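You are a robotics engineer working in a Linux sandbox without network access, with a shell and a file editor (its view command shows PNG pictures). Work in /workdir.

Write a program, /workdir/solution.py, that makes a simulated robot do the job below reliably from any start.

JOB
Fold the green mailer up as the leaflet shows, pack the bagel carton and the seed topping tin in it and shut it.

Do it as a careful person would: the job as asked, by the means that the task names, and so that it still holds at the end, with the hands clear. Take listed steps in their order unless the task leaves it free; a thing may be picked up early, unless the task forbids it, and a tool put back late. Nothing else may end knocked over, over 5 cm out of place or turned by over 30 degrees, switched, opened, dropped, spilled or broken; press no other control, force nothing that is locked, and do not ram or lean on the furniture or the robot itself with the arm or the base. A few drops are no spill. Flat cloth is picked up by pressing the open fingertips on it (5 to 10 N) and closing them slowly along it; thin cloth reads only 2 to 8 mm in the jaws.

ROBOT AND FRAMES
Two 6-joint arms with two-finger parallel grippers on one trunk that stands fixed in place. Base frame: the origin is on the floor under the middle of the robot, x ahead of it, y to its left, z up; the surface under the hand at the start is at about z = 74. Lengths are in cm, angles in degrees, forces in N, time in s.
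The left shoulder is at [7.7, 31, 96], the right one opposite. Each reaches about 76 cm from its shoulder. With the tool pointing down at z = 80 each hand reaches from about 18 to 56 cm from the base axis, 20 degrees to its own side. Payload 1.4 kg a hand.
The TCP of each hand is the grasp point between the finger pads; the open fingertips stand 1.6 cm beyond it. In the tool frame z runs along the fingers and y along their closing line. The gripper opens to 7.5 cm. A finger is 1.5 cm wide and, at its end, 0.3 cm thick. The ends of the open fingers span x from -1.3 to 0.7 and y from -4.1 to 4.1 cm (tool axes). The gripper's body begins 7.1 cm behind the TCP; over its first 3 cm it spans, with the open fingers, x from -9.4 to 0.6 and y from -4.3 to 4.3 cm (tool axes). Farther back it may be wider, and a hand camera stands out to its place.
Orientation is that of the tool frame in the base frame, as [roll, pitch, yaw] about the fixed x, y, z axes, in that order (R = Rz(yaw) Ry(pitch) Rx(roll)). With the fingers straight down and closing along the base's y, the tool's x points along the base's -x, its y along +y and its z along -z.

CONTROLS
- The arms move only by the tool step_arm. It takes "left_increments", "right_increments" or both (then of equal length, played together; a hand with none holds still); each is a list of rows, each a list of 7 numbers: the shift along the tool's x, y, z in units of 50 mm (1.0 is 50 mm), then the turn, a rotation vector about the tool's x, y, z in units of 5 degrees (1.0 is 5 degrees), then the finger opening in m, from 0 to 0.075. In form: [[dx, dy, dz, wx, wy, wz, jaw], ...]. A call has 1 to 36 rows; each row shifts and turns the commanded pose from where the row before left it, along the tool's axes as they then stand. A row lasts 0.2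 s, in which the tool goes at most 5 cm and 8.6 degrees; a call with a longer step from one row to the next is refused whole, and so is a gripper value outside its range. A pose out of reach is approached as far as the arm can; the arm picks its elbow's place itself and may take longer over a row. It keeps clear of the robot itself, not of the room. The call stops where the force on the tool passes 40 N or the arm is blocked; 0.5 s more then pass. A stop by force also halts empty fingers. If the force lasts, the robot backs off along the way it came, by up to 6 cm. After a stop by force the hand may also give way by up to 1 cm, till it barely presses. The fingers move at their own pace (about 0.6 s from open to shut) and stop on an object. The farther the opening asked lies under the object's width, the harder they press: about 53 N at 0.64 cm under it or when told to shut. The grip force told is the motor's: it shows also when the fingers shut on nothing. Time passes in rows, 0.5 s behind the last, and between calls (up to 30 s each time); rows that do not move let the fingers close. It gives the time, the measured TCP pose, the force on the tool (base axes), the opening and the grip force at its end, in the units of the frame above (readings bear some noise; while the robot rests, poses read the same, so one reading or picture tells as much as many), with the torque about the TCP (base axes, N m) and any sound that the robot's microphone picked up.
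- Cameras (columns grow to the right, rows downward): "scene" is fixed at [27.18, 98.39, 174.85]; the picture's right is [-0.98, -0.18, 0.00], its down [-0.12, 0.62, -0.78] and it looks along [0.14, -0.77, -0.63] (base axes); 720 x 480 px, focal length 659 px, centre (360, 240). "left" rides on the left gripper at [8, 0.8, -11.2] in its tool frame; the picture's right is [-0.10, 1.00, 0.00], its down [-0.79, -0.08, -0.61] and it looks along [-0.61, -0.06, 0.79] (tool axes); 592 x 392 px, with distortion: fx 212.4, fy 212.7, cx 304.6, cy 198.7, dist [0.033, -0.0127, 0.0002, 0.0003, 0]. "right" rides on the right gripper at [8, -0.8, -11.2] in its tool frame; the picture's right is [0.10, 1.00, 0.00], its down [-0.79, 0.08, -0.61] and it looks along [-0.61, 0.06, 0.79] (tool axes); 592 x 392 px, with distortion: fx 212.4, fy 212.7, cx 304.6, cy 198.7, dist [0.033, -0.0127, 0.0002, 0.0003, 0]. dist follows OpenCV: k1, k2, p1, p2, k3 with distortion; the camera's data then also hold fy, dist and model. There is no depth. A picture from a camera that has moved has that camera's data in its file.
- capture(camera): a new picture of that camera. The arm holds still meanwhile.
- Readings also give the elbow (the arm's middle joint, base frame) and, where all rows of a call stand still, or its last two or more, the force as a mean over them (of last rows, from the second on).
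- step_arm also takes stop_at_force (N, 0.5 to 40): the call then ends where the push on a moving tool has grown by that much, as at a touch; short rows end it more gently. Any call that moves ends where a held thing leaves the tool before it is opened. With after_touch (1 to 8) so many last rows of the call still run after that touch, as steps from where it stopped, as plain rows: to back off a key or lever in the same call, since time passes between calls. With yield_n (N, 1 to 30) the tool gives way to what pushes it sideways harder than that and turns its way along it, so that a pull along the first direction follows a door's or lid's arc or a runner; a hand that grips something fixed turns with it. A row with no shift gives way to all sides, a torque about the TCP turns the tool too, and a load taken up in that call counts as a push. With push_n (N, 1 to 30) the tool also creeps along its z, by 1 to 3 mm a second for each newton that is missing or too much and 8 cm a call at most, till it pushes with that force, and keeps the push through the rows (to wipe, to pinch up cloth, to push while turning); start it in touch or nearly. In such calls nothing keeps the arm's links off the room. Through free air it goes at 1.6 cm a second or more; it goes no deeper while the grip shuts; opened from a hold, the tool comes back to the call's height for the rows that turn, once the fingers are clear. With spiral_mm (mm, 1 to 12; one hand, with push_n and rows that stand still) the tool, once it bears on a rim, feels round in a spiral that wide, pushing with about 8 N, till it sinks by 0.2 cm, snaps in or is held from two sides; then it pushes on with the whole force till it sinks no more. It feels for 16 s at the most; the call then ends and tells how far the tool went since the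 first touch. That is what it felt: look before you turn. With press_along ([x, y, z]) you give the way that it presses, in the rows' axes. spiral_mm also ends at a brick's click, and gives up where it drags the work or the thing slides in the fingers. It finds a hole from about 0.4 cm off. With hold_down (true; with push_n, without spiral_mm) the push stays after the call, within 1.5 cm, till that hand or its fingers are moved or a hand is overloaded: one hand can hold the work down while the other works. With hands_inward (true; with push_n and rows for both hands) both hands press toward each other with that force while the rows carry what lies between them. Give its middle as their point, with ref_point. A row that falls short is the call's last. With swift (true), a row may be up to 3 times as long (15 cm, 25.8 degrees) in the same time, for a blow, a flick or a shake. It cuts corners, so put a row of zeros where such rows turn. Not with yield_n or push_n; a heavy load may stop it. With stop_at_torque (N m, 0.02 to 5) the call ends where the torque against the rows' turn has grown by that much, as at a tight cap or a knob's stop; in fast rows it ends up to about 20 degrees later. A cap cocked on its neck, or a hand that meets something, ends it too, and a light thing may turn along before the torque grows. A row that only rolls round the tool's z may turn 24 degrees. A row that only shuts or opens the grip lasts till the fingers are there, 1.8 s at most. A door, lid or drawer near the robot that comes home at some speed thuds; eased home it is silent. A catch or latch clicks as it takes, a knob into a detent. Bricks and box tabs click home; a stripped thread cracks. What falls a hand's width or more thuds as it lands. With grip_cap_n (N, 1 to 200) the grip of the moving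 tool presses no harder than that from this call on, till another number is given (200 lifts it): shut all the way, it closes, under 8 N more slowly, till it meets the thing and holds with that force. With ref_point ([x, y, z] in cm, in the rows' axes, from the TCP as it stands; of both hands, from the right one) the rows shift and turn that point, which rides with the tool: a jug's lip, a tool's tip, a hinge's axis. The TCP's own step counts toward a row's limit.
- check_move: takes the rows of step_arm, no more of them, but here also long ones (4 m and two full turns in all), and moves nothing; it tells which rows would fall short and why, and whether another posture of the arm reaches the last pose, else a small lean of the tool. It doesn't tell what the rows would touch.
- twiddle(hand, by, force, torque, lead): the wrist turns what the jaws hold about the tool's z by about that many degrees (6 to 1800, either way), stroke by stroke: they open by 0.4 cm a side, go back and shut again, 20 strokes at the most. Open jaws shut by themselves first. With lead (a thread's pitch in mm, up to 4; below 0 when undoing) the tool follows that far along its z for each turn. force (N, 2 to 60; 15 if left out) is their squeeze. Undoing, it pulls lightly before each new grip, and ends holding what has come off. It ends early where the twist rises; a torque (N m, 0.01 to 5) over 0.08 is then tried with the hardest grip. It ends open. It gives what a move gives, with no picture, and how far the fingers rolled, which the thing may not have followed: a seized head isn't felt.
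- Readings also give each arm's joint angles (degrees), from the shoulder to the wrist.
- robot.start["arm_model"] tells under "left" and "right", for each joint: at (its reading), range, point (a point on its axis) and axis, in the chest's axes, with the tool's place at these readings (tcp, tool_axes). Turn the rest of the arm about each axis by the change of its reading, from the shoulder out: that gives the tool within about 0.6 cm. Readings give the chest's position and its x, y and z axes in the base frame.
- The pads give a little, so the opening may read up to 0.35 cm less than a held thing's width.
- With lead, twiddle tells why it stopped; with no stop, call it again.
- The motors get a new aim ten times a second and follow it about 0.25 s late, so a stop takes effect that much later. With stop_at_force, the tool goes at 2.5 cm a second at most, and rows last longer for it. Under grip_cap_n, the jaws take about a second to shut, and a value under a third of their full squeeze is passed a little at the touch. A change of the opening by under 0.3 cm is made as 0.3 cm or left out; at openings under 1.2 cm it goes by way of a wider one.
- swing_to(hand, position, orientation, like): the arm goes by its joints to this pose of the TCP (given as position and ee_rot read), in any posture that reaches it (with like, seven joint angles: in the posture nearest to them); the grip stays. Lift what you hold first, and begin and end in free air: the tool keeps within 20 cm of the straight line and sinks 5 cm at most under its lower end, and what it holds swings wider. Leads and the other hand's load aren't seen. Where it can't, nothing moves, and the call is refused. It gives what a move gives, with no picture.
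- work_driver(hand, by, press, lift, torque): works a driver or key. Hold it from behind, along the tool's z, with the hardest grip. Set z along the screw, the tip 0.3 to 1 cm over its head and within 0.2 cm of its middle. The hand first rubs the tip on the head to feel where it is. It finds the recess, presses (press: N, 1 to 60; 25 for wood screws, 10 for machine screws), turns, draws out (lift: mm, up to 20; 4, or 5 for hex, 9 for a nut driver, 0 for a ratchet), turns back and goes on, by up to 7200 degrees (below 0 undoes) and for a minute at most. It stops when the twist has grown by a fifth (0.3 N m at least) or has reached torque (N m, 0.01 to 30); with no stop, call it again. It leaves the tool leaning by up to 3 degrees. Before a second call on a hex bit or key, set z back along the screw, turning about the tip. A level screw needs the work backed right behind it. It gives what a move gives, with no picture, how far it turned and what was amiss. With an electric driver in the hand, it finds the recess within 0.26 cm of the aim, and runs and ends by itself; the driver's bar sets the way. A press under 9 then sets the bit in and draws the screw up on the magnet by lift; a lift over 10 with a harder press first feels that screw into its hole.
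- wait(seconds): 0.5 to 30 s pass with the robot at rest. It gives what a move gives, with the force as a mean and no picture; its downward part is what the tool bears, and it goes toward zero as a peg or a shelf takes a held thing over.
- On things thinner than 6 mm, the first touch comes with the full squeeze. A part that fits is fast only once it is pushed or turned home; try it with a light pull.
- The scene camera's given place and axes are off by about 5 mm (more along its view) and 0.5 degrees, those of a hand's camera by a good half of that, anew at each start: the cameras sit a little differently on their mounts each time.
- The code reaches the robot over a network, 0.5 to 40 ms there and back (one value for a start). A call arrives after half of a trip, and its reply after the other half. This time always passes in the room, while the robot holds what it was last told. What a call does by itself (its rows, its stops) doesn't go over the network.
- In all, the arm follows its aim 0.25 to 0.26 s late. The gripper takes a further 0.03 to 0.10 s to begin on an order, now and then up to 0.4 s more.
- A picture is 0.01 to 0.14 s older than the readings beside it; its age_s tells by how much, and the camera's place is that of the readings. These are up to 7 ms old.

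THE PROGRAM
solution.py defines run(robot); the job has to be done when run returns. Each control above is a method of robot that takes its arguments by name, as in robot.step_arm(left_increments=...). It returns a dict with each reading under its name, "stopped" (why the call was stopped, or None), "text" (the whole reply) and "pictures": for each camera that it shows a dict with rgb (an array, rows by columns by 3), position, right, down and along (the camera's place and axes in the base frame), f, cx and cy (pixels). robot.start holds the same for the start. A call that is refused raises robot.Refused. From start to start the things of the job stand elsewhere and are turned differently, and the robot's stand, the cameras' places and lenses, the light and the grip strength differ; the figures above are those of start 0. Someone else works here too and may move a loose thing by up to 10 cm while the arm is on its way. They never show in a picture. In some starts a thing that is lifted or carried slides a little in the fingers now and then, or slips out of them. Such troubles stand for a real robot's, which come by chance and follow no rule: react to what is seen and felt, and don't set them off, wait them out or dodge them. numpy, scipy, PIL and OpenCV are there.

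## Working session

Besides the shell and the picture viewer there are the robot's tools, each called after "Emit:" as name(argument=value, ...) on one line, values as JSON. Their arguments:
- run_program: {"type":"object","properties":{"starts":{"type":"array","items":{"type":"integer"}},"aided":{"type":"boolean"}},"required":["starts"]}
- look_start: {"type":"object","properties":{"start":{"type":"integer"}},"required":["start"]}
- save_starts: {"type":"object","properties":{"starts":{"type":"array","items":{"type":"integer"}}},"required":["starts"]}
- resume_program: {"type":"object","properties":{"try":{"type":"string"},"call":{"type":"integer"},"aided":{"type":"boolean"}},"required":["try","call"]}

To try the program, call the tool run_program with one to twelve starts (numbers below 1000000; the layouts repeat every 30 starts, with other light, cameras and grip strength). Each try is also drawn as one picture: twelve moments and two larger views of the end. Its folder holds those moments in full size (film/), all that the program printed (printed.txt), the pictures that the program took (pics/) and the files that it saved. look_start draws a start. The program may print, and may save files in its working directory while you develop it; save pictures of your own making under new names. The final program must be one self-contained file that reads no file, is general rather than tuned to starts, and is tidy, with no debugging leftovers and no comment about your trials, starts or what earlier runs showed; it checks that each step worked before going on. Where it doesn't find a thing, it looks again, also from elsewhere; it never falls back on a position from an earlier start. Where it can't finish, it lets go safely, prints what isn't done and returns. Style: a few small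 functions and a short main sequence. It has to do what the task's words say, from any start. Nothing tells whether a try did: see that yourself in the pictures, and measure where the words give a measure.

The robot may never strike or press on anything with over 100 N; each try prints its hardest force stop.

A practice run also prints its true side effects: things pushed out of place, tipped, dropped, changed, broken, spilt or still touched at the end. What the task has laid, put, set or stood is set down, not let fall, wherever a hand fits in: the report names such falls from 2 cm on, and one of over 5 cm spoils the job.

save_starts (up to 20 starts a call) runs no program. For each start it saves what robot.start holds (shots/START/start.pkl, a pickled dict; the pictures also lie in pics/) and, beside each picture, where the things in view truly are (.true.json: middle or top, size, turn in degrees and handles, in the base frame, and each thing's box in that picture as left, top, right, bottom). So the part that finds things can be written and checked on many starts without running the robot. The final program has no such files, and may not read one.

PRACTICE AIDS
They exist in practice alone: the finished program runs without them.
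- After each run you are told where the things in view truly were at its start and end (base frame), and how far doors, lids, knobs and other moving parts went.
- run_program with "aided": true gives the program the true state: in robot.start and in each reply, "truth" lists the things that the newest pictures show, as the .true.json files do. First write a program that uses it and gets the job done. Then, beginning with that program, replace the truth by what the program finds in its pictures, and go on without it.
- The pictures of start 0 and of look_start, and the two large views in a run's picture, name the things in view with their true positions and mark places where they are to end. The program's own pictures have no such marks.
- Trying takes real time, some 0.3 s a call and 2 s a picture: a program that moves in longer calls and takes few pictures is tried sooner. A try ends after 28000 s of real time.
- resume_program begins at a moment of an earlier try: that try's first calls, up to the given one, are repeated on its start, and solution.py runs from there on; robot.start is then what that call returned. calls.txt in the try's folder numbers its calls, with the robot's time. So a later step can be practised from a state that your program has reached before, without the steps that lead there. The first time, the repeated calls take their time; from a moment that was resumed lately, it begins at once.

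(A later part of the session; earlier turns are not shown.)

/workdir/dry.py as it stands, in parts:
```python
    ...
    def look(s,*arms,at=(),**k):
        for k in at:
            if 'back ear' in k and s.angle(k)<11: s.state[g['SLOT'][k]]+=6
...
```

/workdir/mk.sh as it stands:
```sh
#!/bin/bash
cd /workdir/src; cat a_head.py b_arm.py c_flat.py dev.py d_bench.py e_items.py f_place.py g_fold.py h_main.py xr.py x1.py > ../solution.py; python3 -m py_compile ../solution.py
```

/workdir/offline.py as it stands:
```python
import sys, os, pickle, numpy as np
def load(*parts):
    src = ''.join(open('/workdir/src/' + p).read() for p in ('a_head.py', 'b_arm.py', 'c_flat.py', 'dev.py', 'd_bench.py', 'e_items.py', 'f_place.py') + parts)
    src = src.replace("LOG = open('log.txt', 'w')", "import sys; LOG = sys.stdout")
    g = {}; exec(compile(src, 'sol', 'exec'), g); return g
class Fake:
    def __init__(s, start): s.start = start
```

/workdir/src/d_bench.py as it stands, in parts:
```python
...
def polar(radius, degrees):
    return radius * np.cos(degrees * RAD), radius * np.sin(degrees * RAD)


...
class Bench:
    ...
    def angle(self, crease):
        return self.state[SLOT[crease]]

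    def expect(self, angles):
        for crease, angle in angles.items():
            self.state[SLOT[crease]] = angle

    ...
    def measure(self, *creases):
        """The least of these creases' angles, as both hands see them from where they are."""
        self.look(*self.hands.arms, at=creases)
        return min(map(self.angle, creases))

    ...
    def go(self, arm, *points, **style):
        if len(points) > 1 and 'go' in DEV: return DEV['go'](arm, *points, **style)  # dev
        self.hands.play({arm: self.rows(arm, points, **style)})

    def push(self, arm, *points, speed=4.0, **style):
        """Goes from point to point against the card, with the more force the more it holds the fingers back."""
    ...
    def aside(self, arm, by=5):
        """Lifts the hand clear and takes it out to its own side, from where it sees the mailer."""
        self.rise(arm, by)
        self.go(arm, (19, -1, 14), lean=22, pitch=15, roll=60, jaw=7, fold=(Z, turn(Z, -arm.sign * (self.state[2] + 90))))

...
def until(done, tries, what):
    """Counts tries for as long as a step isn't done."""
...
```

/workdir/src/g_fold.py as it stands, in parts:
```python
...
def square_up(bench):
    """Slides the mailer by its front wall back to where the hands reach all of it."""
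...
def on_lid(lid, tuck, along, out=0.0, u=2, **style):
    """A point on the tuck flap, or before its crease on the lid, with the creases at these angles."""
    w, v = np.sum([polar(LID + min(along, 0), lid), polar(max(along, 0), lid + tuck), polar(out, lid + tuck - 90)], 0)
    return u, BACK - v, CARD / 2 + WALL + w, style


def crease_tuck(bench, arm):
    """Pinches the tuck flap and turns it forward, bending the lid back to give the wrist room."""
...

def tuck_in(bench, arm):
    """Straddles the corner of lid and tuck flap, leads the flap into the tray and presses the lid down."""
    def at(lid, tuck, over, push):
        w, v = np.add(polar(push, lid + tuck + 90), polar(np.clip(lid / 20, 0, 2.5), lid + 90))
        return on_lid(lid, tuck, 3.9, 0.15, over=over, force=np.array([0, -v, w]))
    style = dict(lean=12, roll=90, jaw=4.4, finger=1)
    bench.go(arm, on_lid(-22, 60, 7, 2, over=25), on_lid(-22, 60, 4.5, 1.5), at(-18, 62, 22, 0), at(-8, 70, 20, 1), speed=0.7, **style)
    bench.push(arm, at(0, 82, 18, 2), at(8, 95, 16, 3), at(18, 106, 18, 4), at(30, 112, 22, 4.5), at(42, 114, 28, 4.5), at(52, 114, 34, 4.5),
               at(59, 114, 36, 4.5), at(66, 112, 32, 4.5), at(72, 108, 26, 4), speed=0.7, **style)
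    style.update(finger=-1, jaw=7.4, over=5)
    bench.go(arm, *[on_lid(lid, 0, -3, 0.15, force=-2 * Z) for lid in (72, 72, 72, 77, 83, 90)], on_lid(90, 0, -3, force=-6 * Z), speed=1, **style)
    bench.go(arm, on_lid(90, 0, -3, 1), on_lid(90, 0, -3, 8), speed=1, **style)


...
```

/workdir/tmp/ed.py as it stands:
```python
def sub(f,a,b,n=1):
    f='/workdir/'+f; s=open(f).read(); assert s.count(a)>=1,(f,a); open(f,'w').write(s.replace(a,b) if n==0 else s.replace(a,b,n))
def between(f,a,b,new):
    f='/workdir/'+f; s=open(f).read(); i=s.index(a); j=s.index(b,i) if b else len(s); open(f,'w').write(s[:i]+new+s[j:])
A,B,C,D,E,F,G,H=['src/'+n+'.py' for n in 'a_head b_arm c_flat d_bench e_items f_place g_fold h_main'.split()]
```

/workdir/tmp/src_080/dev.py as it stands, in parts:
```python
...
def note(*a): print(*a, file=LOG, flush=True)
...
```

```bash
cd /workdir && sed -n '/STAGE shut/,$p' runs/081_start6/log.txt | sed -e 's/  */ /g' | cut -c1-200 | tail -38
```

```text
STAGE shut 387
389 left bw=90 fw=89
 SEE (40.1 0.2 -87.1) err (-0.11 0.12 -0.12) 579 lid=-0/-1 
391 L(-9.2 -0.8 6.4) e(-0.4 -0.3 -0.3) F(-1 -2 22) j0.0/44 
 SEE (40.2 0.2 -87.3) err (-0.05 0.07 -0.30) 401 
394 R(2.0 5.5 21.2) e(-0.0 -0.1 -0.0) F(8 -13 -6) j4.0/0 fw=90 
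395 R(1.9 5.5 21.3) e(-0.1 -0.1 0.1) F(2 -3 1) j0.2/59 tf=2 
396 R(2.0 7.8 19.6) e(0.0 0.1 0.1) F(1 -0 0) j0.2/59 bw=88 l=-22 tf=62 
397 R(1.9 7.8 19.5) e(-0.1 0.0 0.1) F(-3 2 -2) j3.0/0 bw=89 tf=56 
398 R(1.8 5.4 23.1) e(-0.2 0.2 0.3) F(-1 3 0) j3.0/0 
399 R(1.9 6.2 20.1) e(-0.1 0.3 0.1) F(-7 10 5) j4.5/0 bw=90 l=-8 tf=72 
400 R(1.9 3.9 18.7) e(-0.1 0.0 -0.1) F(-4 5 3) j4.5/0 bw=91 l=2 tf=84 
 more (0.1 0.0 0.2)
401 R(2.0 2.2 17.0) e(-0.0 -0.2 -0.2) F(-5 4 4) j4.5/0 l=12 tf=96 
 more (0.2 0.3 0.5)
402 R(2.0 1.2 15.5) e(0.0 0.1 0.0) F(-3 4 4) j4.5/0 l=21 tf=108 
 more (0.2 0.1 0.4)
403 R(2.1 0.1 14.0) e(0.1 0.4 0.2) F(-5 4 4) j4.5/0 l=28 llw=102 tf=115 
 more (0.0 -0.5 0.1)
404 R(2.1 -1.3 12.3) e(0.1 0.2 0.2) F(-3 2 3) j4.5/1 l=37 
 more (-0.1 -0.8 -0.1)
405 R(2.0 -2.2 10.8) e(0.0 0.1 0.2) F(-3 2 2) j4.5/2 M(40.3 0.1 -87) l=48 tf=114 
 more (-0.1 -0.9 -0.4)
406 R(2.0 -2.5 9.7) e(0.0 0.1 0.2) F(0 -2 6) j4.2/2 l=57 tf=115 
 more (-0.2 -1.0 -0.6)
407 R(1.8 -2.6 8.5) e(-0.2 0.2 0.3) F(3 -6 4) j4.3/2 bw=90 l=66 
 more (0.1 -1.2 -1.1)
408 R(1.8 -3.0 7.3) e(-0.2 -0.0 0.4) F(3 -7 5) j4.3/2 l=78 tf=107 
 more (0.3 -1.2 -1.6)
409 R(2.0 -5.2 6.0) e(-0.0 0.8 -0.1) F(-2 3 8) j7.5/0 M(40.2 0.0 -87) bw=91 fw=89 l=91 tf=88 
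410 R(2.1 -6.0 13.9) e(0.1 -0.0 -0.2) F(1 1 -2) j7.5/0 
411 L(-11.1 -1.4 9.6) e(-0.1 -0.4 -0.4) F(2 5 -2) j0.0/43 M(40.2 -0.1 -87) liw=99 
412 L(-11.3 -1.4 10.3) e(-0.2 0.0 -0.3) F(0 1 -3) j0.0/44 
413 L(-19.0 -0.0 13.7) e(-0.0 0.1 -0.3) F(-0 6 -0) j7.0/0 
414 R(2.1 -6.1 14.7) e(0.0 -0.0 -0.3) F(1 1 -2) j7.5/0 
415 R(19.1 -1.9 13.8) e(0.2 -0.0 -0.2) F(-1 5 1) j7.1/0 
 SEE (40.0 0.1 -87.2) err (-0.16 0.20 -0.15) 741 lid=91/91 
STAGE end 418
```

```bash
cd /workdir && cat > src/x1.py <<'E'
FROM, UNTIL, SLOW, STRICT = ('080_start6',399,'shut'), 'shut', (), True
def custom(b, items):
    for n in ('scene','left','right'):
        r = b.hands.robot.capture(camera=n)
        for t in r['truth']: note(n, t['name'], t.get('now'), t['centre'])
    raise SystemExit
E
./mk.sh
```

```text
(no output)
```

Emit:
resume_program(try="080_start6", call=399, aided=true)

```text
start 6: the program crashed; ended at 542 s after 1 calls; force stops 0; side effects: post box flap is still touched; post box left side is still touched; post box left roll is still touched; picture: runs/082_start6/film.png
truly, at the start (base frame, cm): green mailer middle [37.9, -8.3, 74.1], turned -36.0 degrees; bagel carton middle [53.2, 22.1, 75.1], turned -36.0 degrees; green mailer inside top [38.2, -8.0, 74.3], turned -36.0 degrees; seed topping tin middle [42.1, -42.3, 74.8], turned 93.0 degrees; green mailer left lid wing middle [39.7, 12.0, 74.1], turned to 0.0 degrees (shut 90.0, open 0.0); green mailer right front ear middle [42.1, -22.1, 74.1], turned to -0.0 degrees (shut 90.0, open 0.0); green mailer front wall middle [32.7, -15.4, 74.1], turned to 0.0 degrees (shut 90.0, open 0.0)
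truly, at the end (base frame, cm): green mailer middle [40.2, 0.1, 74.1], turned -87.0 degrees; bagel carton middle [40.7, 0.5, 75.4], turned -87.0 degrees; green mailer inside top [40.6, 0.1, 74.3], turned -87.0 degrees; seed topping tin middle [40.7, 0.7, 77.3], turned -151.0 degrees; green mailer left wall top middle [39.8, 9.0, 80.5], turned to 79.8 degrees (shut 90.0, open 0.0); green mailer tuck flap middle [42.7, 0.2, 90.0], turned to 115.2 degrees (shut 90.0, open 0.0); green mailer left outer wall middle [39.8, 9.4, 77.3], turned to 90.4 degrees (shut 90.0, open 0.0); green mailer left inner wall middle [39.8, 8.7, 77.5], turned to 99.5 degrees (shut 90.0, open 0.0); green mailer left front ear middle [36.6, 8.9, 77.2], turned to 90.0 degrees (shut 90.0, open 0.0); green mailer left lid wing middle [42.9, 7.9, 85.8], turned to 102.6 degrees (shut 90.0, open 0.0); green mailer lid middle [45.5, 0.3, 85.9], turned to 3.5 degrees (shut 90.0, open 0.0); green mailer right lid wing middle [43.6, -7.4, 85.8], turned to 103.4 degrees (shut 90.0, open 0.0); green mailer front wall middle [34.6, -0.2, 77.3], turned to 89.5 degrees (shut 90.0, open 0.0); green mailer right wall top middle [40.7, -8.9, 80.5], turned to 79.7 degrees (shut 90.0, open 0.0); green mailer back wall middle [45.9, 0.3, 77.3], turned to 90.0 degrees (shut 90.0, open 0.0); green mailer right inner wall middle [40.6, -8.6, 77.5], turned to 99.5 degrees (shut 90.0, open 0.0)
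truly, parts that move: green mailer left lid wing turns from 90 (shut) to 0 (open) degrees: 0 at the start, 0 to 102.7 on the way, 102.6 at the end; green mailer right front ear turns from 90 (shut) to 0 (open) degrees: -0 at the start, -0 to -0 on the way, -0 at the end; green mailer front wall turns from 90 (shut) to 0 (open) degrees: 0 at the start, 0 to 89.5 on the way, 89.5 at the end; green mailer right lid wing turns from 90 (shut) to 0 (open) degrees: 103.4 at the start, 103.4 to 103.4 on the way, 103.4 at the end; green mailer right wall top turns from 90 (shut) to 0 (open) degrees: 79.7 at the start, 79.7 to 79.7 on the way, 79.7 at the end; green mailer left wall top turns from 90 (shut) to 0 (open) degrees: 79.7 at the start, 79.7 to 79.8 on the way, 79.8 at the end; green mailer right outer wall turns from 90 (shut) to 0 (open) degrees: 89.6 at the start, 89.6 to 89.6 on the way, 89.6 at the end; green mailer right inner wall turns from 90 (shut) to 0 (open) degrees: 99.5 at the start, 99.5 to 99.5 on the way, 99.5 at the end
Traceback (most recent call last):
  File "solution.py", line 1424, in run
    try: main(robot); note('STAGE end', DEV['n'])
         ~~~~^^^^^^^
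  File "solution.py", line 1389, in run
    bench, left, right = resume(robot, bench, carton, tin)  # dev
                         ~~~~~~^^^^^^^^^^^^^^^^^^^^^^^^^^^
  File "solution.py", line 1415, in resume
    if 'custom' in globals(): custom(b, items)
                              ~~~~~~^^^^^^^^^^
  File "solution.py", line 1430, in custom
    for t in r['truth']: note(n, t['name'], t.get('now'), t['centre'])
                                                          ~^^^^^^^^^^
KeyError: 'centre'
```

```bash
cd /workdir && ls runs/082_start6/pics runs/082_start6/film; python3 -c "
import cv2,glob,numpy as np
f=sorted(glob.glob('runs/082_start6/pics/*scene.png'))[-1]
a=cv2.imread(f); print(a.shape)
cv2.imwrite('tmp/v.png',np.clip(cv2.resize(a,None,fx=1.6,fy=1.6)*1.2,0,255))
"
```

```text
runs/082_start6/film:
00_518s.png
01_518s.png
02_518s.png
03_542s.png
04_542s.png
05_542s.png
06_542s.png
07_542s.png
08_542s.png
09_542s.png
10_542s.png
11_542s.png

runs/082_start6/pics:
446_scene.json
446_scene.png
(480, 720, 3)[ WARN:0@0.050] global loadsave.cpp:1063 imwrite_ Unsupported depth image for selected encoder is fallbacked to CV_8U.
```

View /workdir/runs/082_start6/film.png

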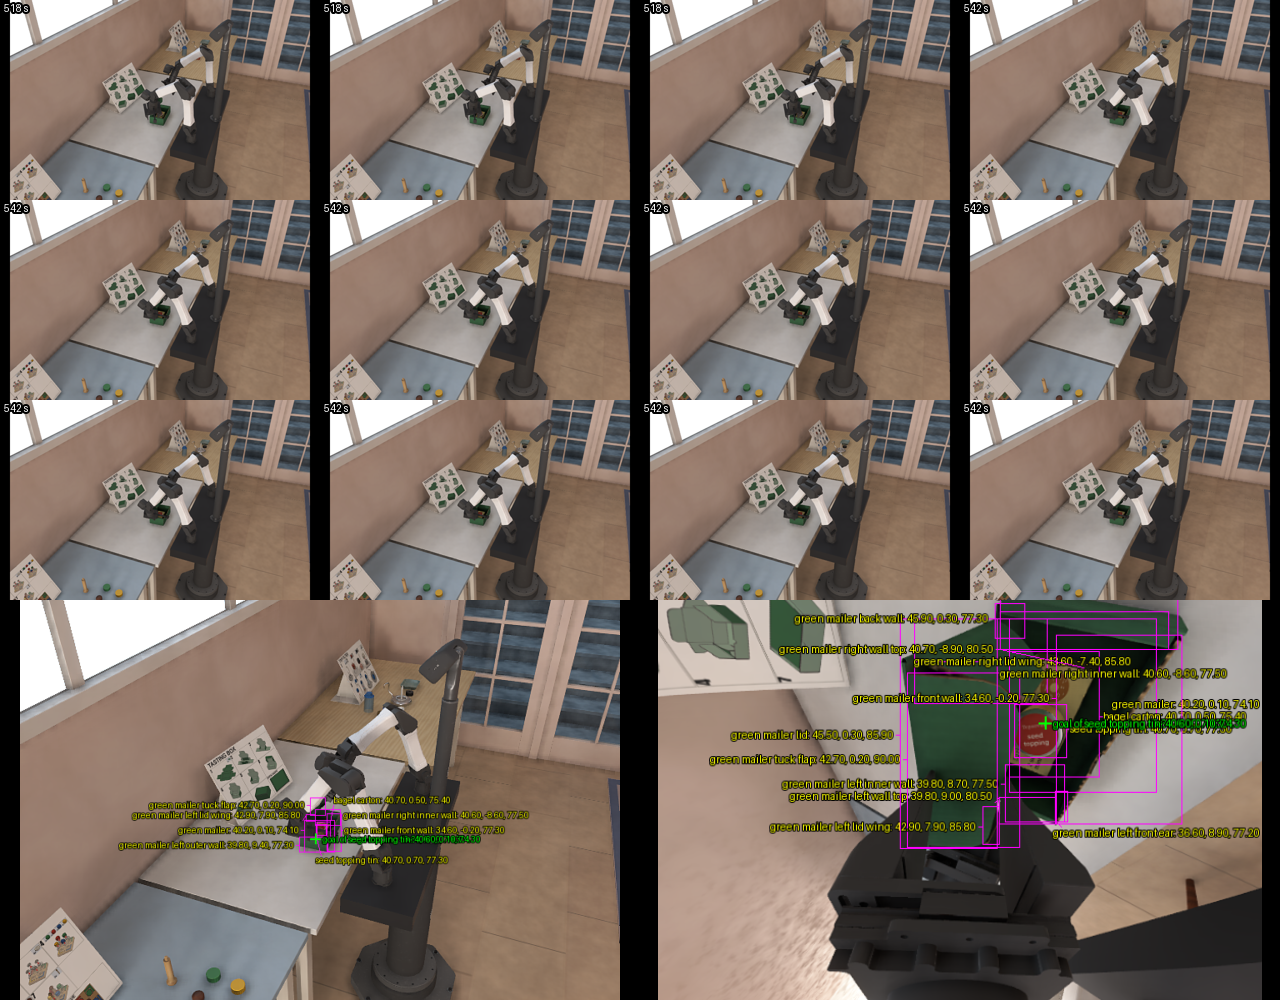

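```bash
cd /workdir && cat > tmp/p1.py <<'E'
from ed import *
between(G,'def tuck_in(','    style.update(finger=-1','''def tuck_in(bench, arm):
    """Straddles the corner of lid and tuck flap, leads the flap into the tray and presses the lid down."""
    def at(lid, tuck, over, push, **style):
        w, v = np.add(polar(push, lid + tuck + 90), polar(np.clip(lid / 20, 0, 2.5), lid + 90))
        return on_lid(lid, tuck, 3.8, 0.15, over=over, force=np.array([0, -v, w]), **style)
    style = dict(lean=20, roll=90, jaw=7, finger=1, speed=0.7)
    bench.go(arm, on_lid(-22, 60, 7, 2, over=25), on_lid(-22, 60, 4.5, 1.5), at(-18, 62, 22, 0), at(-8, 72, 16, 1), at(-2, 85, 10, 2), **style)
    bench.push(arm, at(2, 98, 7, 3), at(6, 108, 6, 4), at(9, 110, 6, 4, jaw=4.3), at(18, 112, 13, 4, lean=16), at(30, 113, 22, 4.5, lean=12),
               at(42, 114, 28, 4.5), at(52, 114, 34, 4.5), at(59, 114, 36, 4.5), at(66, 112, 32, 4.5), at(72, 108, 26, 4), **style)
''')
sub(G,'style.update(finger=-1, jaw=7.4, over=5)','style.update(finger=-1, jaw=7.4, over=5, lean=12, speed=1)')
sub(G,'on_lid(90, 0, -3, force=-6 * Z), speed=1, **style)','on_lid(90, 0, -3, force=-6 * Z), **style)')
sub(G,'on_lid(90, 0, -3, 8), speed=1, **style)','on_lid(90, 0, -3, 8), **style)')
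E
cd tmp && python3 p1.py; cd ..; echo "FROM, UNTIL, SLOW, STRICT = ('080_start6',387,'shut'), 'shut', (), True" > src/x1.py; ./mk.sh; cat dry.py | head -70
```

```text
from offline import *
ZC=np.load('/workdir/tmp/coll.npy')
def spheres(a,q):
    p,r,P,A=a.chain(q); r=r*[1,a.sign,1]; z=ZC; T=z[12:].reshape(-1,4)
    d=P[3]-P[2]; n=np.cross(d/np.linalg.norm(d),A[3])
    c=[P[2]+d*k+n*(z[4]+z[5]*k) for k in (0.3,0.5,0.65,0.8,0.9)]+[P[3],(P[3]+P[4])/2,P[4],P[4]+A[4]*z[7]]
    return np.vstack([c,p+T[:,:3]@r.T]),np.r_[[z[0]]*5,z[1],z[2],z[3],z[6],T[:,3]]
NAMES=['fore']*5+['j4','j45','j5','j5b']+['fing']*2+['body']*4+['mot']*2+['cam']*2+['body']*4
def guard(L,ql,R,qr):
    (a,ra),(b,rb)=spheres(L,ql),spheres(R,qr)
    d=np.linalg.norm(a[:,None]-b,axis=-1)-ra[:,None]-rb; i,j=np.unravel_index(d.argmin(),d.shape)
    return d.min(),NAMES[i]+'/'+NAMES[j]
from scipy.spatial import cKDTree
import functools
def hexa(A,B,n=(9,3,8)):
    A,B=np.array(A,float),np.array(B,float); o=[]
    for t in np.linspace(0,1,n[2]):
        Q=A+(B-A)*t
        for a in np.linspace(0,1,n[0]):
            for c in np.linspace(0,1,n[1]): o.append((Q[0]*(1-a)+Q[1]*a)*(1-c)+(Q[3]*(1-a)+Q[2]*a)*c)
    return np.array(o)
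def rect(x0,x1,y0,y1,z): return [[x0,y0,z],[x1,y0,z],[x1,y1,z],[x0,y1,z]]
@functools.lru_cache(None)
def cloud(j):
    o=[]
    for s in (-1,1):
        B=rect(-9.4,0.6,s*j/2,s*(j/2+2.2),-5)
        o+=[hexa(rect(-.8,.7,s*j/2,s*(j/2+.3),1.6),B),hexa(B,rect(-9.4,0.6,s*j/2,s*(j/2+2.2),-6.8),(9,3,3))]
    o+=[hexa(rect(-9.4,.6,-4.5,4.5,-7),rect(-9.4,.6,-4.5,4.5,-8.6),(9,8,2)),hexa(rect(7,10.5,-2,2,-9.5),rect(7,10.5,-2,2,-13.5),(4,4,4))]
    o+=[np.array([[-4.4+3*np.cos(t),3*np.sin(t),z] for t in np.arange(0,6.28,.4) for z in np.arange(-9,-19,-1.2)]+[[x,0,-12.3] for x in range(-1,8)])]
    return np.vstack(o)
def hand(a,q,j):
    p,r=a.pose(q); return p+(cloud(round(float(j),1))-[0.1,0,1.6])@r.T
def touch(L,ql,jl,R,qr,jr):
    a,b=hand(L,ql,jl),hand(R,qr,jr); d=cKDTree(a).query(b)[0].min()
    for pts,(c,r) in ((a,spheres(R,qr)),(b,spheres(L,ql))):
        d=min(d,(np.linalg.norm(pts[:,None]-c[:9],axis=-1)-np.minimum(r[:9],4.6)).min())
    return d
def clearance(L,ql,R,qr): return guard(L,ql,R,qr)
BODY=np.array([[x,y,z] for x in (-9.4,-4.4,.6) for y in (-4.3,4.3) for z in (-7.1,-10)]+[[10,y,z] for y in (-2,2) for z in (-9.5,-13)]+[[-4.4+3.5*np.cos(t),3.5*np.sin(t),z] for t in np.arange(6) for z in (-13,-17,-21)])
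LIDT=cKDTree([[u,5.66,w] for u in np.arange(-13.6,13.7,.4) for w in np.arange(6.5,23.2,.4) if abs(u)<7.9 or 8<w<16])
def make(pose=(38,0,-90),start=1):
    g=load('g_fold.py'); H=g['Hands']
    class Dry(H):
        log=[]; quiet=False
        def grip(s,a,jaw,cap=200): a.jaw=jaw; a.width=jaw or 0.9; s.heard+='click'*(cap<9)*2; return 0.9
        def settle(s,*a,**k): pass
        def play(s,plans,**o):
            n=max(map(len,plans.values())); best=(99,''); phys=99; wr=99; lid=99; low=99; lim=99; trunk=99
            for i in range(n):
                for a,rows in plans.items():
                    a.aim,a.jaw,f=rows[min(i,len(rows)-1)]; a.q=a.aim.copy(); a.width=a.jaw
                    a.cmd=a.q+(0 if f is None else np.asarray(f)@a.jacobian(a.q,a.pose()[0])[:3]/g['RAD']/100/g['STIFFNESS'])
                    p,r=a.pose(); pts=hand(a,a.q,a.jaw); low=min(low,pts[(pts-p)@r[:,2]<-4][:,2].min()-74)
                    l=g['local'](pts); l=l[(abs(l[:,0])<14)&(l[:,2]>6.8)&(l[:,2]<23.2)]
                    if len(l): lid=min(lid,5.5-l[:,1].max())
                    c,rr=spheres(a,a.q); wr=min(wr,(LIDT.query(g['local'](c[5:9]))[0]-np.minimum(rr[5:9],4.6)).min())
                    for q in (a.q,a.cmd): c,rr=spheres(a,q); trunk=min(trunk,(c[5:,0]-rr[5:]).min()-9,(152-q[2])/2); p=hand(a,q,min(a.jaw,4)); trunk=min(trunk,(p[:,0]-19+0.17*np.maximum(p[:,2]-81,0)+99*(abs(p[:,1])>25)+99*(p[:,2]>92)).min())
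                    lim=min(lim,np.minimum(a.cmd-a.low,a.high-a.cmd).min())
                phys=min(phys,touch(s.left,s.left.q,s.left.jaw,s.right,s.right.q,s.right.jaw))
                best=min(best,clearance(s.left,s.left.q,s.right,s.right.q),*[clearance(s.left,x,s.right,y) for x in (s.left.q,s.left.cmd) for y in (s.right.q,s.right.cmd)])
            s.log.append((best[0],phys,low,lim,trunk,lid,wr))
            if not s.quiet:
                print('%2d rows'%n,' '.join(a.side[0].upper()+g['fmt'](g['local'](a.pose()[0]))+g['fmt'](a.q,0) for a in plans),'| guard %.1f %s phys %.1f low %.1f lim %.0f trunk %.0f lid %.1f wr %.1f'%(*best,phys,low,lim,trunk,lid,wr))
    h=Dry(Fake(pickle.load(open(f'/workdir/shots/{start}/start.pkl','rb'))))
    for a in h.arms: a.cmd=a.q.copy()
    b=g['DEV']['bench']=g['Bench'](h,None); b.state=g['flat'](*pose); b.home=np.array([min(pose[0],max(pose[0]-2.8,39)),0,-90])
    def look(s,*arms,at=(),**k):
        for k in at:
            if 'back ear' in k and s.angle(k)<11: s.state[g['SLOT'][k]]+=6
```

```bash
cd /workdir && sed -n '70,120p' dry.py; for p in 39,0,-90 40.5,-3,-85 40.5,3,-95; do python3 dry.py shut $p 2>&1 | cut -c1-190 | sed -n '3,12p;$p'; done
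```

```text
            if 'back ear' in k and s.angle(k)<11: s.state[g['SLOT'][k]]+=6
    g['Bench'].look=look
    return g,h,b
if __name__=='__main__':
    import sys
    show=sys.argv[1].split(',')
    for pose in sys.argv[2:] or ['39,0,-90']:
        g,h,b=make([float(x) for x in pose.split(',')]); print('POSE',pose)
        h.quiet=True
        for a in h.arms: b.go(a,(22,-5,14),lean=10,pitch=10,roll=30)
        L,R=h.arms; G=lambda n,*a:(lambda:g[n](b,*a))
        def peer(a): return lambda:g['in_tray'](b,type('I',(),dict(side=a.side,find=lambda *a:None))(),0)
        b.eyes=type('E',(),dict(take=lambda *a:None))()
        for name,f in dict(lbe=G('stand_back_ear',L,R),rbe=G('stand_back_ear',R,L),front=G('stand_front_wall'),rfe=G('fold_front_ear',R,L),lfe=G('fold_front_ear',L,R),
                           right=G('fold_right_side'),left=G('fold_left_side'),carton=peer(L),tin=peer(R),wings=G('fold_wings'),shut=G('shut_lid')).items():
            h.log.clear(); h.quiet=name not in show; f()
            print('  %-6s guard %.1f phys %.1f low %.1f lim %.0f trunk %.1f lid %.1f wr %.1f'%(name,*np.min(h.log or [[99]*7],0)))
  rbe    guard 5.5 phys 2.5 low 3.4 lim 32 trunk 13.5 lid -12.7 wr -3.9
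   more (0.0 0.0 0.0)
   more (0.0 0.0 0.0)
   more (0.0 0.0 0.0)
   more (0.0 0.0 0.0)
   more (0.0 0.1 0.0)
   more (0.0 0.1 0.0)
   more (0.0 0.1 0.0)
   more (0.0 0.1 0.1)
  front  guard 3.4 phys 1.5 low 3.9 lim 14 trunk 2.2 lid -12.0 wr -3.9
  shut   guard 3.8 phys 4.5 low 9.3 lim 18 trunk 5.4 lid -8.6 wr 4.6
  rbe    guard 5.4 phys 2.5 low 3.4 lim 33 trunk 14.1 lid -12.6 wr -4.0
   more (0.0 0.0 0.0)
   more (0.0 0.0 0.0)
   more (0.0 0.0 0.0)
   more (0.0 0.0 0.0)
   more (0.0 0.1 0.0)
   more (0.0 0.1 0.0)
   more (0.0 0.1 0.0)
   more (0.0 0.1 0.1)
  front  guard 3.4 phys 1.5 low 3.9 lim 14 trunk 3.5 lid -12.0 wr -3.9
  shut   guard 3.8 phys 4.5 low 9.3 lim 18 trunk 5.4 lid -8.6 wr 4.6
  rbe    guard 5.3 phys 2.5 low 3.4 lim 27 trunk 13.8 lid -12.6 wr -3.3
   more (0.0 0.0 0.0)
   more (0.0 0.0 0.0)
   more (0.0 0.0 0.0)
   more (0.0 0.0 0.0)
   more (0.0 0.1 0.0)
   more (0.0 0.1 0.0)
   more (0.0 0.1 0.0)
   more (0.0 0.1 0.1)
  front  guard 3.4 phys 1.5 low 3.9 lim 14 trunk 2.8 lid -12.0 wr -3.9
  shut   guard 3.8 phys 4.5 low 9.3 lim 18 trunk 5.4 lid -8.6 wr 4.6
```

Emit:
resume_program(try="080_start6", call=387, aided=true)

```text
start 6: the program ran to its end; ended at 562 s after 32 calls; force stops 0; side effects: none; picture: runs/083_start6/film.png
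truly, at the start (base frame, cm): green mailer middle [37.9, -8.3, 74.1], turned -36.0 degrees; bagel carton middle [53.2, 22.1, 75.1], turned -36.0 degrees; green mailer inside top [38.2, -8.0, 74.3], turned -36.0 degrees; seed topping tin middle [42.1, -42.3, 74.8], turned 93.0 degrees; green mailer left lid wing middle [39.7, 12.0, 74.1], turned to 0.0 degrees (shut 90.0, open 0.0); green mailer right front ear middle [42.1, -22.1, 74.1], turned to -0.0 degrees (shut 90.0, open 0.0); green mailer front wall middle [32.7, -15.4, 74.1], turned to 0.0 degrees (shut 90.0, open 0.0)
truly, at the end (base frame, cm): green mailer right wall top middle [40.7, -9.1, 80.5], turned to 79.7 degrees (shut 90.0, open 0.0); green mailer left wall top middle [39.8, 8.9, 80.5], turned to 79.8 degrees (shut 90.0, open 0.0); green mailer right outer wall middle [40.7, -9.4, 77.3], turned to 89.6 degrees (shut 90.0, open 0.0); green mailer left outer wall middle [39.8, 9.2, 77.3], turned to 89.6 degrees (shut 90.0, open 0.0); green mailer right inner wall middle [40.6, -8.7, 77.5], turned to 99.5 degrees (shut 90.0, open 0.0); green mailer left inner wall middle [39.8, 8.5, 77.5], turned to 99.5 degrees (shut 90.0, open 0.0); green mailer lid middle [40.3, -0.1, 80.2], turned to 91.4 degrees (shut 90.0, open 0.0); green mailer front wall middle [34.6, -0.4, 77.3], turned to 89.3 degrees (shut 90.0, open 0.0); green mailer tuck flap middle [34.9, -0.4, 77.2], turned to 88.1 degrees (shut 90.0, open 0.0); leaflet middle [80.3, -14.7, 87.3], turned -98.0 degrees
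truly, parts that move: green mailer left lid wing turns from 90 (shut) to 0 (open) degrees: 0 at the start, 0 to 102.7 on the way, 102.4 at the end; green mailer right front ear turns from 90 (shut) to 0 (open) degrees: -0 at the start, -0 to -0 on the way, -0 at the end; green mailer front wall turns from 90 (shut) to 0 (open) degrees: 0 at the start, 0 to 89.5 on the way, 89.3 at the end; green mailer right lid wing turns from 90 (shut) to 0 (open) degrees: 103.4 at the start, 103.2 to 103.4 on the way, 103.2 at the end; green mailer right wall top turns from 90 (shut) to 0 (open) degrees: 79.7 at the start, 79.7 to 79.7 on the way, 79.7 at the end; green mailer left wall top turns from 90 (shut) to 0 (open) degrees: 79.7 at the start, 79.7 to 79.8 on the way, 79.8 at the end; green mailer right outer wall turns from 90 (shut) to 0 (open) degrees: 89.6 at the start, 89.6 to 89.6 on the way, 89.6 at the end; green mailer right inner wall turns from 90 (shut) to 0 (open) degrees: 99.5 at the start, 99.5 to 99.5 on the way, 99.5 at the end
The mailer is folded, packed and shut.
```

```bash
cd /workdir && sed -n '/STAGE shut/,$p' runs/083_start6/log.txt | grep -v more | sed -e 's/  */ /g' | cut -c1-200 | sed -n '10,24p'; echo "FROM, UNTIL, SLOW, STRICT = None, 'shut', (), False" > src/x1.py; ./mk.sh
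```

```text
399 R(1.9 5.6 18.8) e(-0.1 -0.1 0.1) F(5 -9 -1) j7.0/0 bw=90 tf=83 
400 R(2.0 4.8 17.3) e(-0.0 -0.2 0.0) F(1 -4 2) j7.0/0 l=6 tf=97 
401 R(2.0 4.7 16.2) e(0.0 0.2 -0.1) F(-3 6 6) j7.0/0 l=9 tf=114 
402 R(2.0 2.9 15.8) e(0.0 0.3 -0.0) F(-3 4 4) j4.3/0 l=13 tf=115 
403 R(2.0 1.3 15.0) e(0.0 -0.0 -0.1) F(-3 2 4) j4.3/0 l=22 tf=114 
404 R(2.0 -0.1 13.8) e(0.0 0.1 -0.0) F(-2 2 3) j4.3/0 l=27 llw=102 tf=115 
405 R(2.1 -1.2 12.5) e(0.1 0.3 0.3) F(-2 1 5) j4.3/2 l=37 
406 R(2.0 -2.1 10.9) e(-0.0 0.1 0.2) F(-3 1 5) j4.3/2 l=48 
407 R(1.9 -2.5 9.7) e(-0.1 0.1 0.1) F(-1 -0 5) j4.3/1 l=57 
408 R(1.8 -2.7 8.6) e(-0.2 0.1 0.3) F(4 -6 4) j4.3/1 l=66 
409 R(1.8 -3.1 7.3) e(-0.2 -0.1 0.3) F(4 -9 6) j4.3/2 l=78 tf=107 
410 R(2.1 -5.6 6.0) e(0.1 0.4 -0.1) F(-1 2 10) j7.4/0 bw=91 fw=89 l=92 tf=88 
411 R(2.1 -6.1 13.9) e(0.1 -0.1 -0.3) F(3 -1 -3) j7.4/0 l=91 
412 L(-11.1 -1.3 9.6) e(-0.1 -0.3 -0.4) F(2 5 -1) j0.0/43 M(40.2 -0.1 -87) 
413 L(-11.2 -1.4 10.4) e(-0.1 -0.1 -0.2) F(-0 -2 -2) j0.0/44 
```

```bash
cd /workdir && cat > tmp/p1.py <<'E'
from ed import *
between(G,'def tuck_in(',None,'''def tuck_in(bench, arm):
    """Straddles the corner of lid and tuck flap and leads the flap into the tray."""
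    def at(lid, tuck, over, push, along=3.8, out=0.15, **style):
        w, v = np.add(polar(push, lid + tuck + 90), polar(np.clip(lid / 20, 0, 2.5), lid + 90))
        return on_lid(max(lid, bench.angle("lid")), tuck, along, out, over=over, force=np.array([0, -v, w]), **style)
    style = dict(lean=20, roll=90, jaw=7, finger=1, speed=0.7)
    bench.go(arm, at(-22, 50, 25, 0, 6, 4), **dict(style, speed=3))
    bench.go(arm, at(-22, 60, 25, 0, 4.5, 1.5), at(-18, 62, 22, 0), at(-8, 72, 16, 1), at(-2, 85, 10, 2), **style)
    bench.push(arm, at(2, 98, 7, 3), at(6, 108, 6, 4), at(9, 110, 6, 4, jaw=4.3), at(18, 112, 13, 4, lean=16), at(30, 113, 22, 4.5, lean=12),
               at(42, 114, 28, 4.5), at(52, 114, 34, 4.5), at(59, 114, 36, 4.5), at(66, 112, 32, 4.5), at(72, 108, 26, 4), **style)


def press_lid(bench, arm):
    style = dict(lean=12, roll=90, over=5, jaw=7.4, finger=-1, speed=1)
    bench.go(arm, *[on_lid(lid, 0, -3, 0.15, force=-2 * Z) for lid in (72, 72, 72, 77, 83, 90)], on_lid(90, 0, -3, force=-6 * Z), **style)
    bench.go(arm, on_lid(90, 0, -3, 1), on_lid(90, 0, -3, 8), **style)


def shut_lid(bench):
    """The left hand holds the mailer down by its wall while the right one shuts it."""
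    left, right = bench.hands.arms
    for _ in until(lambda: bench.measure("lid") > 84, 3, "the lid does not stay shut"):
        if bench.angle("lid") < 15:
            square_up(bench)
        bench.go(left, (16, -3, 11), (8.75, -0.5, 9), (8.75, -0.5, 7.2), *[(8.75, -0.5, 6.7, dict(force=-f * Z)) for f in (4, 10, 18, 18)],
                 lean=38, pitch=8)
        bench.look(right)
        if bench.angle("tuck") < 30:
            crease_tuck(bench, right)
            bench.expect({"lid": -22, "tuck": 90})
        if bench.angle("lid") < 62:
            tuck_in(bench, right)
        press_lid(bench, right)
        bench.go(left, (8.75, -0.5, 6.8), (11, -1, 10), lean=38, pitch=8)
        bench.aside(left, 1)
        bench.aside(right, 1)
        bench.expect({"lid": 90})

''')
E
cd tmp && python3 p1.py; cd ..; ./mk.sh; python3 dry.py shut 39,0,-90 2>&1 | grep -v more | cut -c1-190 | tail -24
```

```text
17 rows L(-8.8 -0.5 6.7)(16 28 118 13 57 25) | guard 21.4 fing/fing phys 22.2 low 9.3 lim 49 trunk 5 lid -2.5 wr 4.6
12 rows R(2.0 5.7 21.2)(33 37 59 68 71 -55) | guard 12.5 fing/fing phys 12.5 low 19.7 lim 18 trunk 18 lid -2.9 wr 13.6
21 rows R(2.0 7.8 19.5)(40 16 107 13 92 -60) | guard 7.1 fing/body phys 7.2 low 15.1 lim 28 trunk 16 lid -6.7 wr 4.6
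 2 rows R(2.0 5.2 22.8)(42 10 106 19 94 -58) | guard 10.9 fing/fing phys 11.7 low 22.4 lim 57 trunk 14 lid -2.6 wr 13.2
 3 rows R(2.0 13.7 25.3)(34 38 53 57 86 -60) | guard 12.5 j4/body phys 11.8 low 24.9 lim 29 trunk 18 lid -3.0 wr 15.1
17 rows R(2.0 5.7 18.6)(36 33 72 56 80 -54) | guard 9.9 fing/fing phys 10.8 low 21.9 lim 29 trunk 24 lid -8.6 wr 11.1
 3 rows R(2.0 5.0 17.3)(36 34 72 56 78 -53) | guard 9.1 fing/fing phys 10.3 low 20.9 lim 29 trunk 23 lid -4.4 wr 9.7
 2 rows R(2.0 4.5 16.3)(36 34 74 55 77 -53) | guard 8.6 fing/fing phys 9.7 low 20.0 lim 31 trunk 23 lid -4.0 wr 8.7
 3 rows R(2.0 2.7 15.8)(38 30 81 51 78 -52) | guard 8.3 fing/fing phys 9.6 low 19.6 lim 33 trunk 21 lid -3.0 wr 8.3
 3 rows R(2.0 1.4 15.0)(42 26 90 43 87 -49) | guard 7.8 fing/fing phys 8.3 low 18.5 lim 38 trunk 19 lid -0.2 wr 8.4
 3 rows R(2.0 -0.2 13.8)(48 22 102 32 98 -46) | guard 7.4 fing/fing phys 7.1 low 16.6 lim 48 trunk 15 lid 2.2 wr 9.0
 3 rows R(2.0 -1.5 12.2)(52 19 112 21 103 -45) | guard 7.4 fing/fing phys 6.5 low 14.4 lim 58 trunk 12 lid 3.9 wr 10.3
 3 rows R(2.0 -2.3 10.8)(55 19 119 10 109 -44) | guard 7.6 fing/fing phys 6.0 low 12.4 lim 53 trunk 9 lid 5.1 wr 11.7
 2 rows R(2.0 -2.6 9.6)(56 20 123 5 111 -44) | guard 7.5 fing/body phys 5.6 low 11.0 lim 50 trunk 8 lid 5.9 wr 13.0
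 2 rows R(2.0 -2.8 8.3)(55 22 121 7 108 -43) | guard 6.5 fing/body phys 5.0 low 10.1 lim 51 trunk 8 lid 6.1 wr 12.2
 2 rows R(2.0 -3.0 7.0)(53 24 117 12 103 -43) | guard 5.2 fing/body phys 4.5 low 9.4 lim 54 trunk 9 lid 6.2 wr 10.4
10 rows R(2.0 -6.0 6.1)(49 29 105 33 86 -42) | guard 3.8 fing/body phys 4.5 low 10.1 lim 47 trunk 9 lid 5.7 wr 6.5
 8 rows R(2.0 -6.0 14.1)(49 23 95 49 86 -42) | guard 5.5 fing/body phys 4.5 low 11.1 lim 37 trunk 10 lid 6.2 wr 6.8
 2 rows L(-11.0 -1.0 10.0)(13 22 118 21 55 21) | guard 9.2 fing/body phys 7.6 low 9.4 lim 51 trunk 9 lid -2.5 wr 4.6
 3 rows L(-11.0 -1.0 11.0)(13 21 117 23 55 21) | guard 8.2 fing/body phys 7.2 low 12.6 lim 51 trunk 9 lid -1.7 wr 8.6
10 rows L(-19.0 -1.0 14.0)(15 5 120 34 73 -39) | guard 8.2 body/body phys 5.1 low 13.8 lim 51 trunk 9 lid -1.7 wr 10.1
 3 rows R(2.0 -6.0 15.1)(49 22 94 52 86 -42) | guard 8.1 body/body phys 5.2 low 18.1 lim 34 trunk 12 lid 6.2 wr 10.7
 6 rows R(19.0 -1.0 14.0)(15 5 120 34 73 -39) | guard 11.2 body/body phys 8.8 low 17.9 lim 39 trunk 13 lid 0.4 wr 9.5
  shut   guard 3.8 phys 4.5 low 9.3 lim 18 trunk 5.4 lid -8.6 wr 4.6
```

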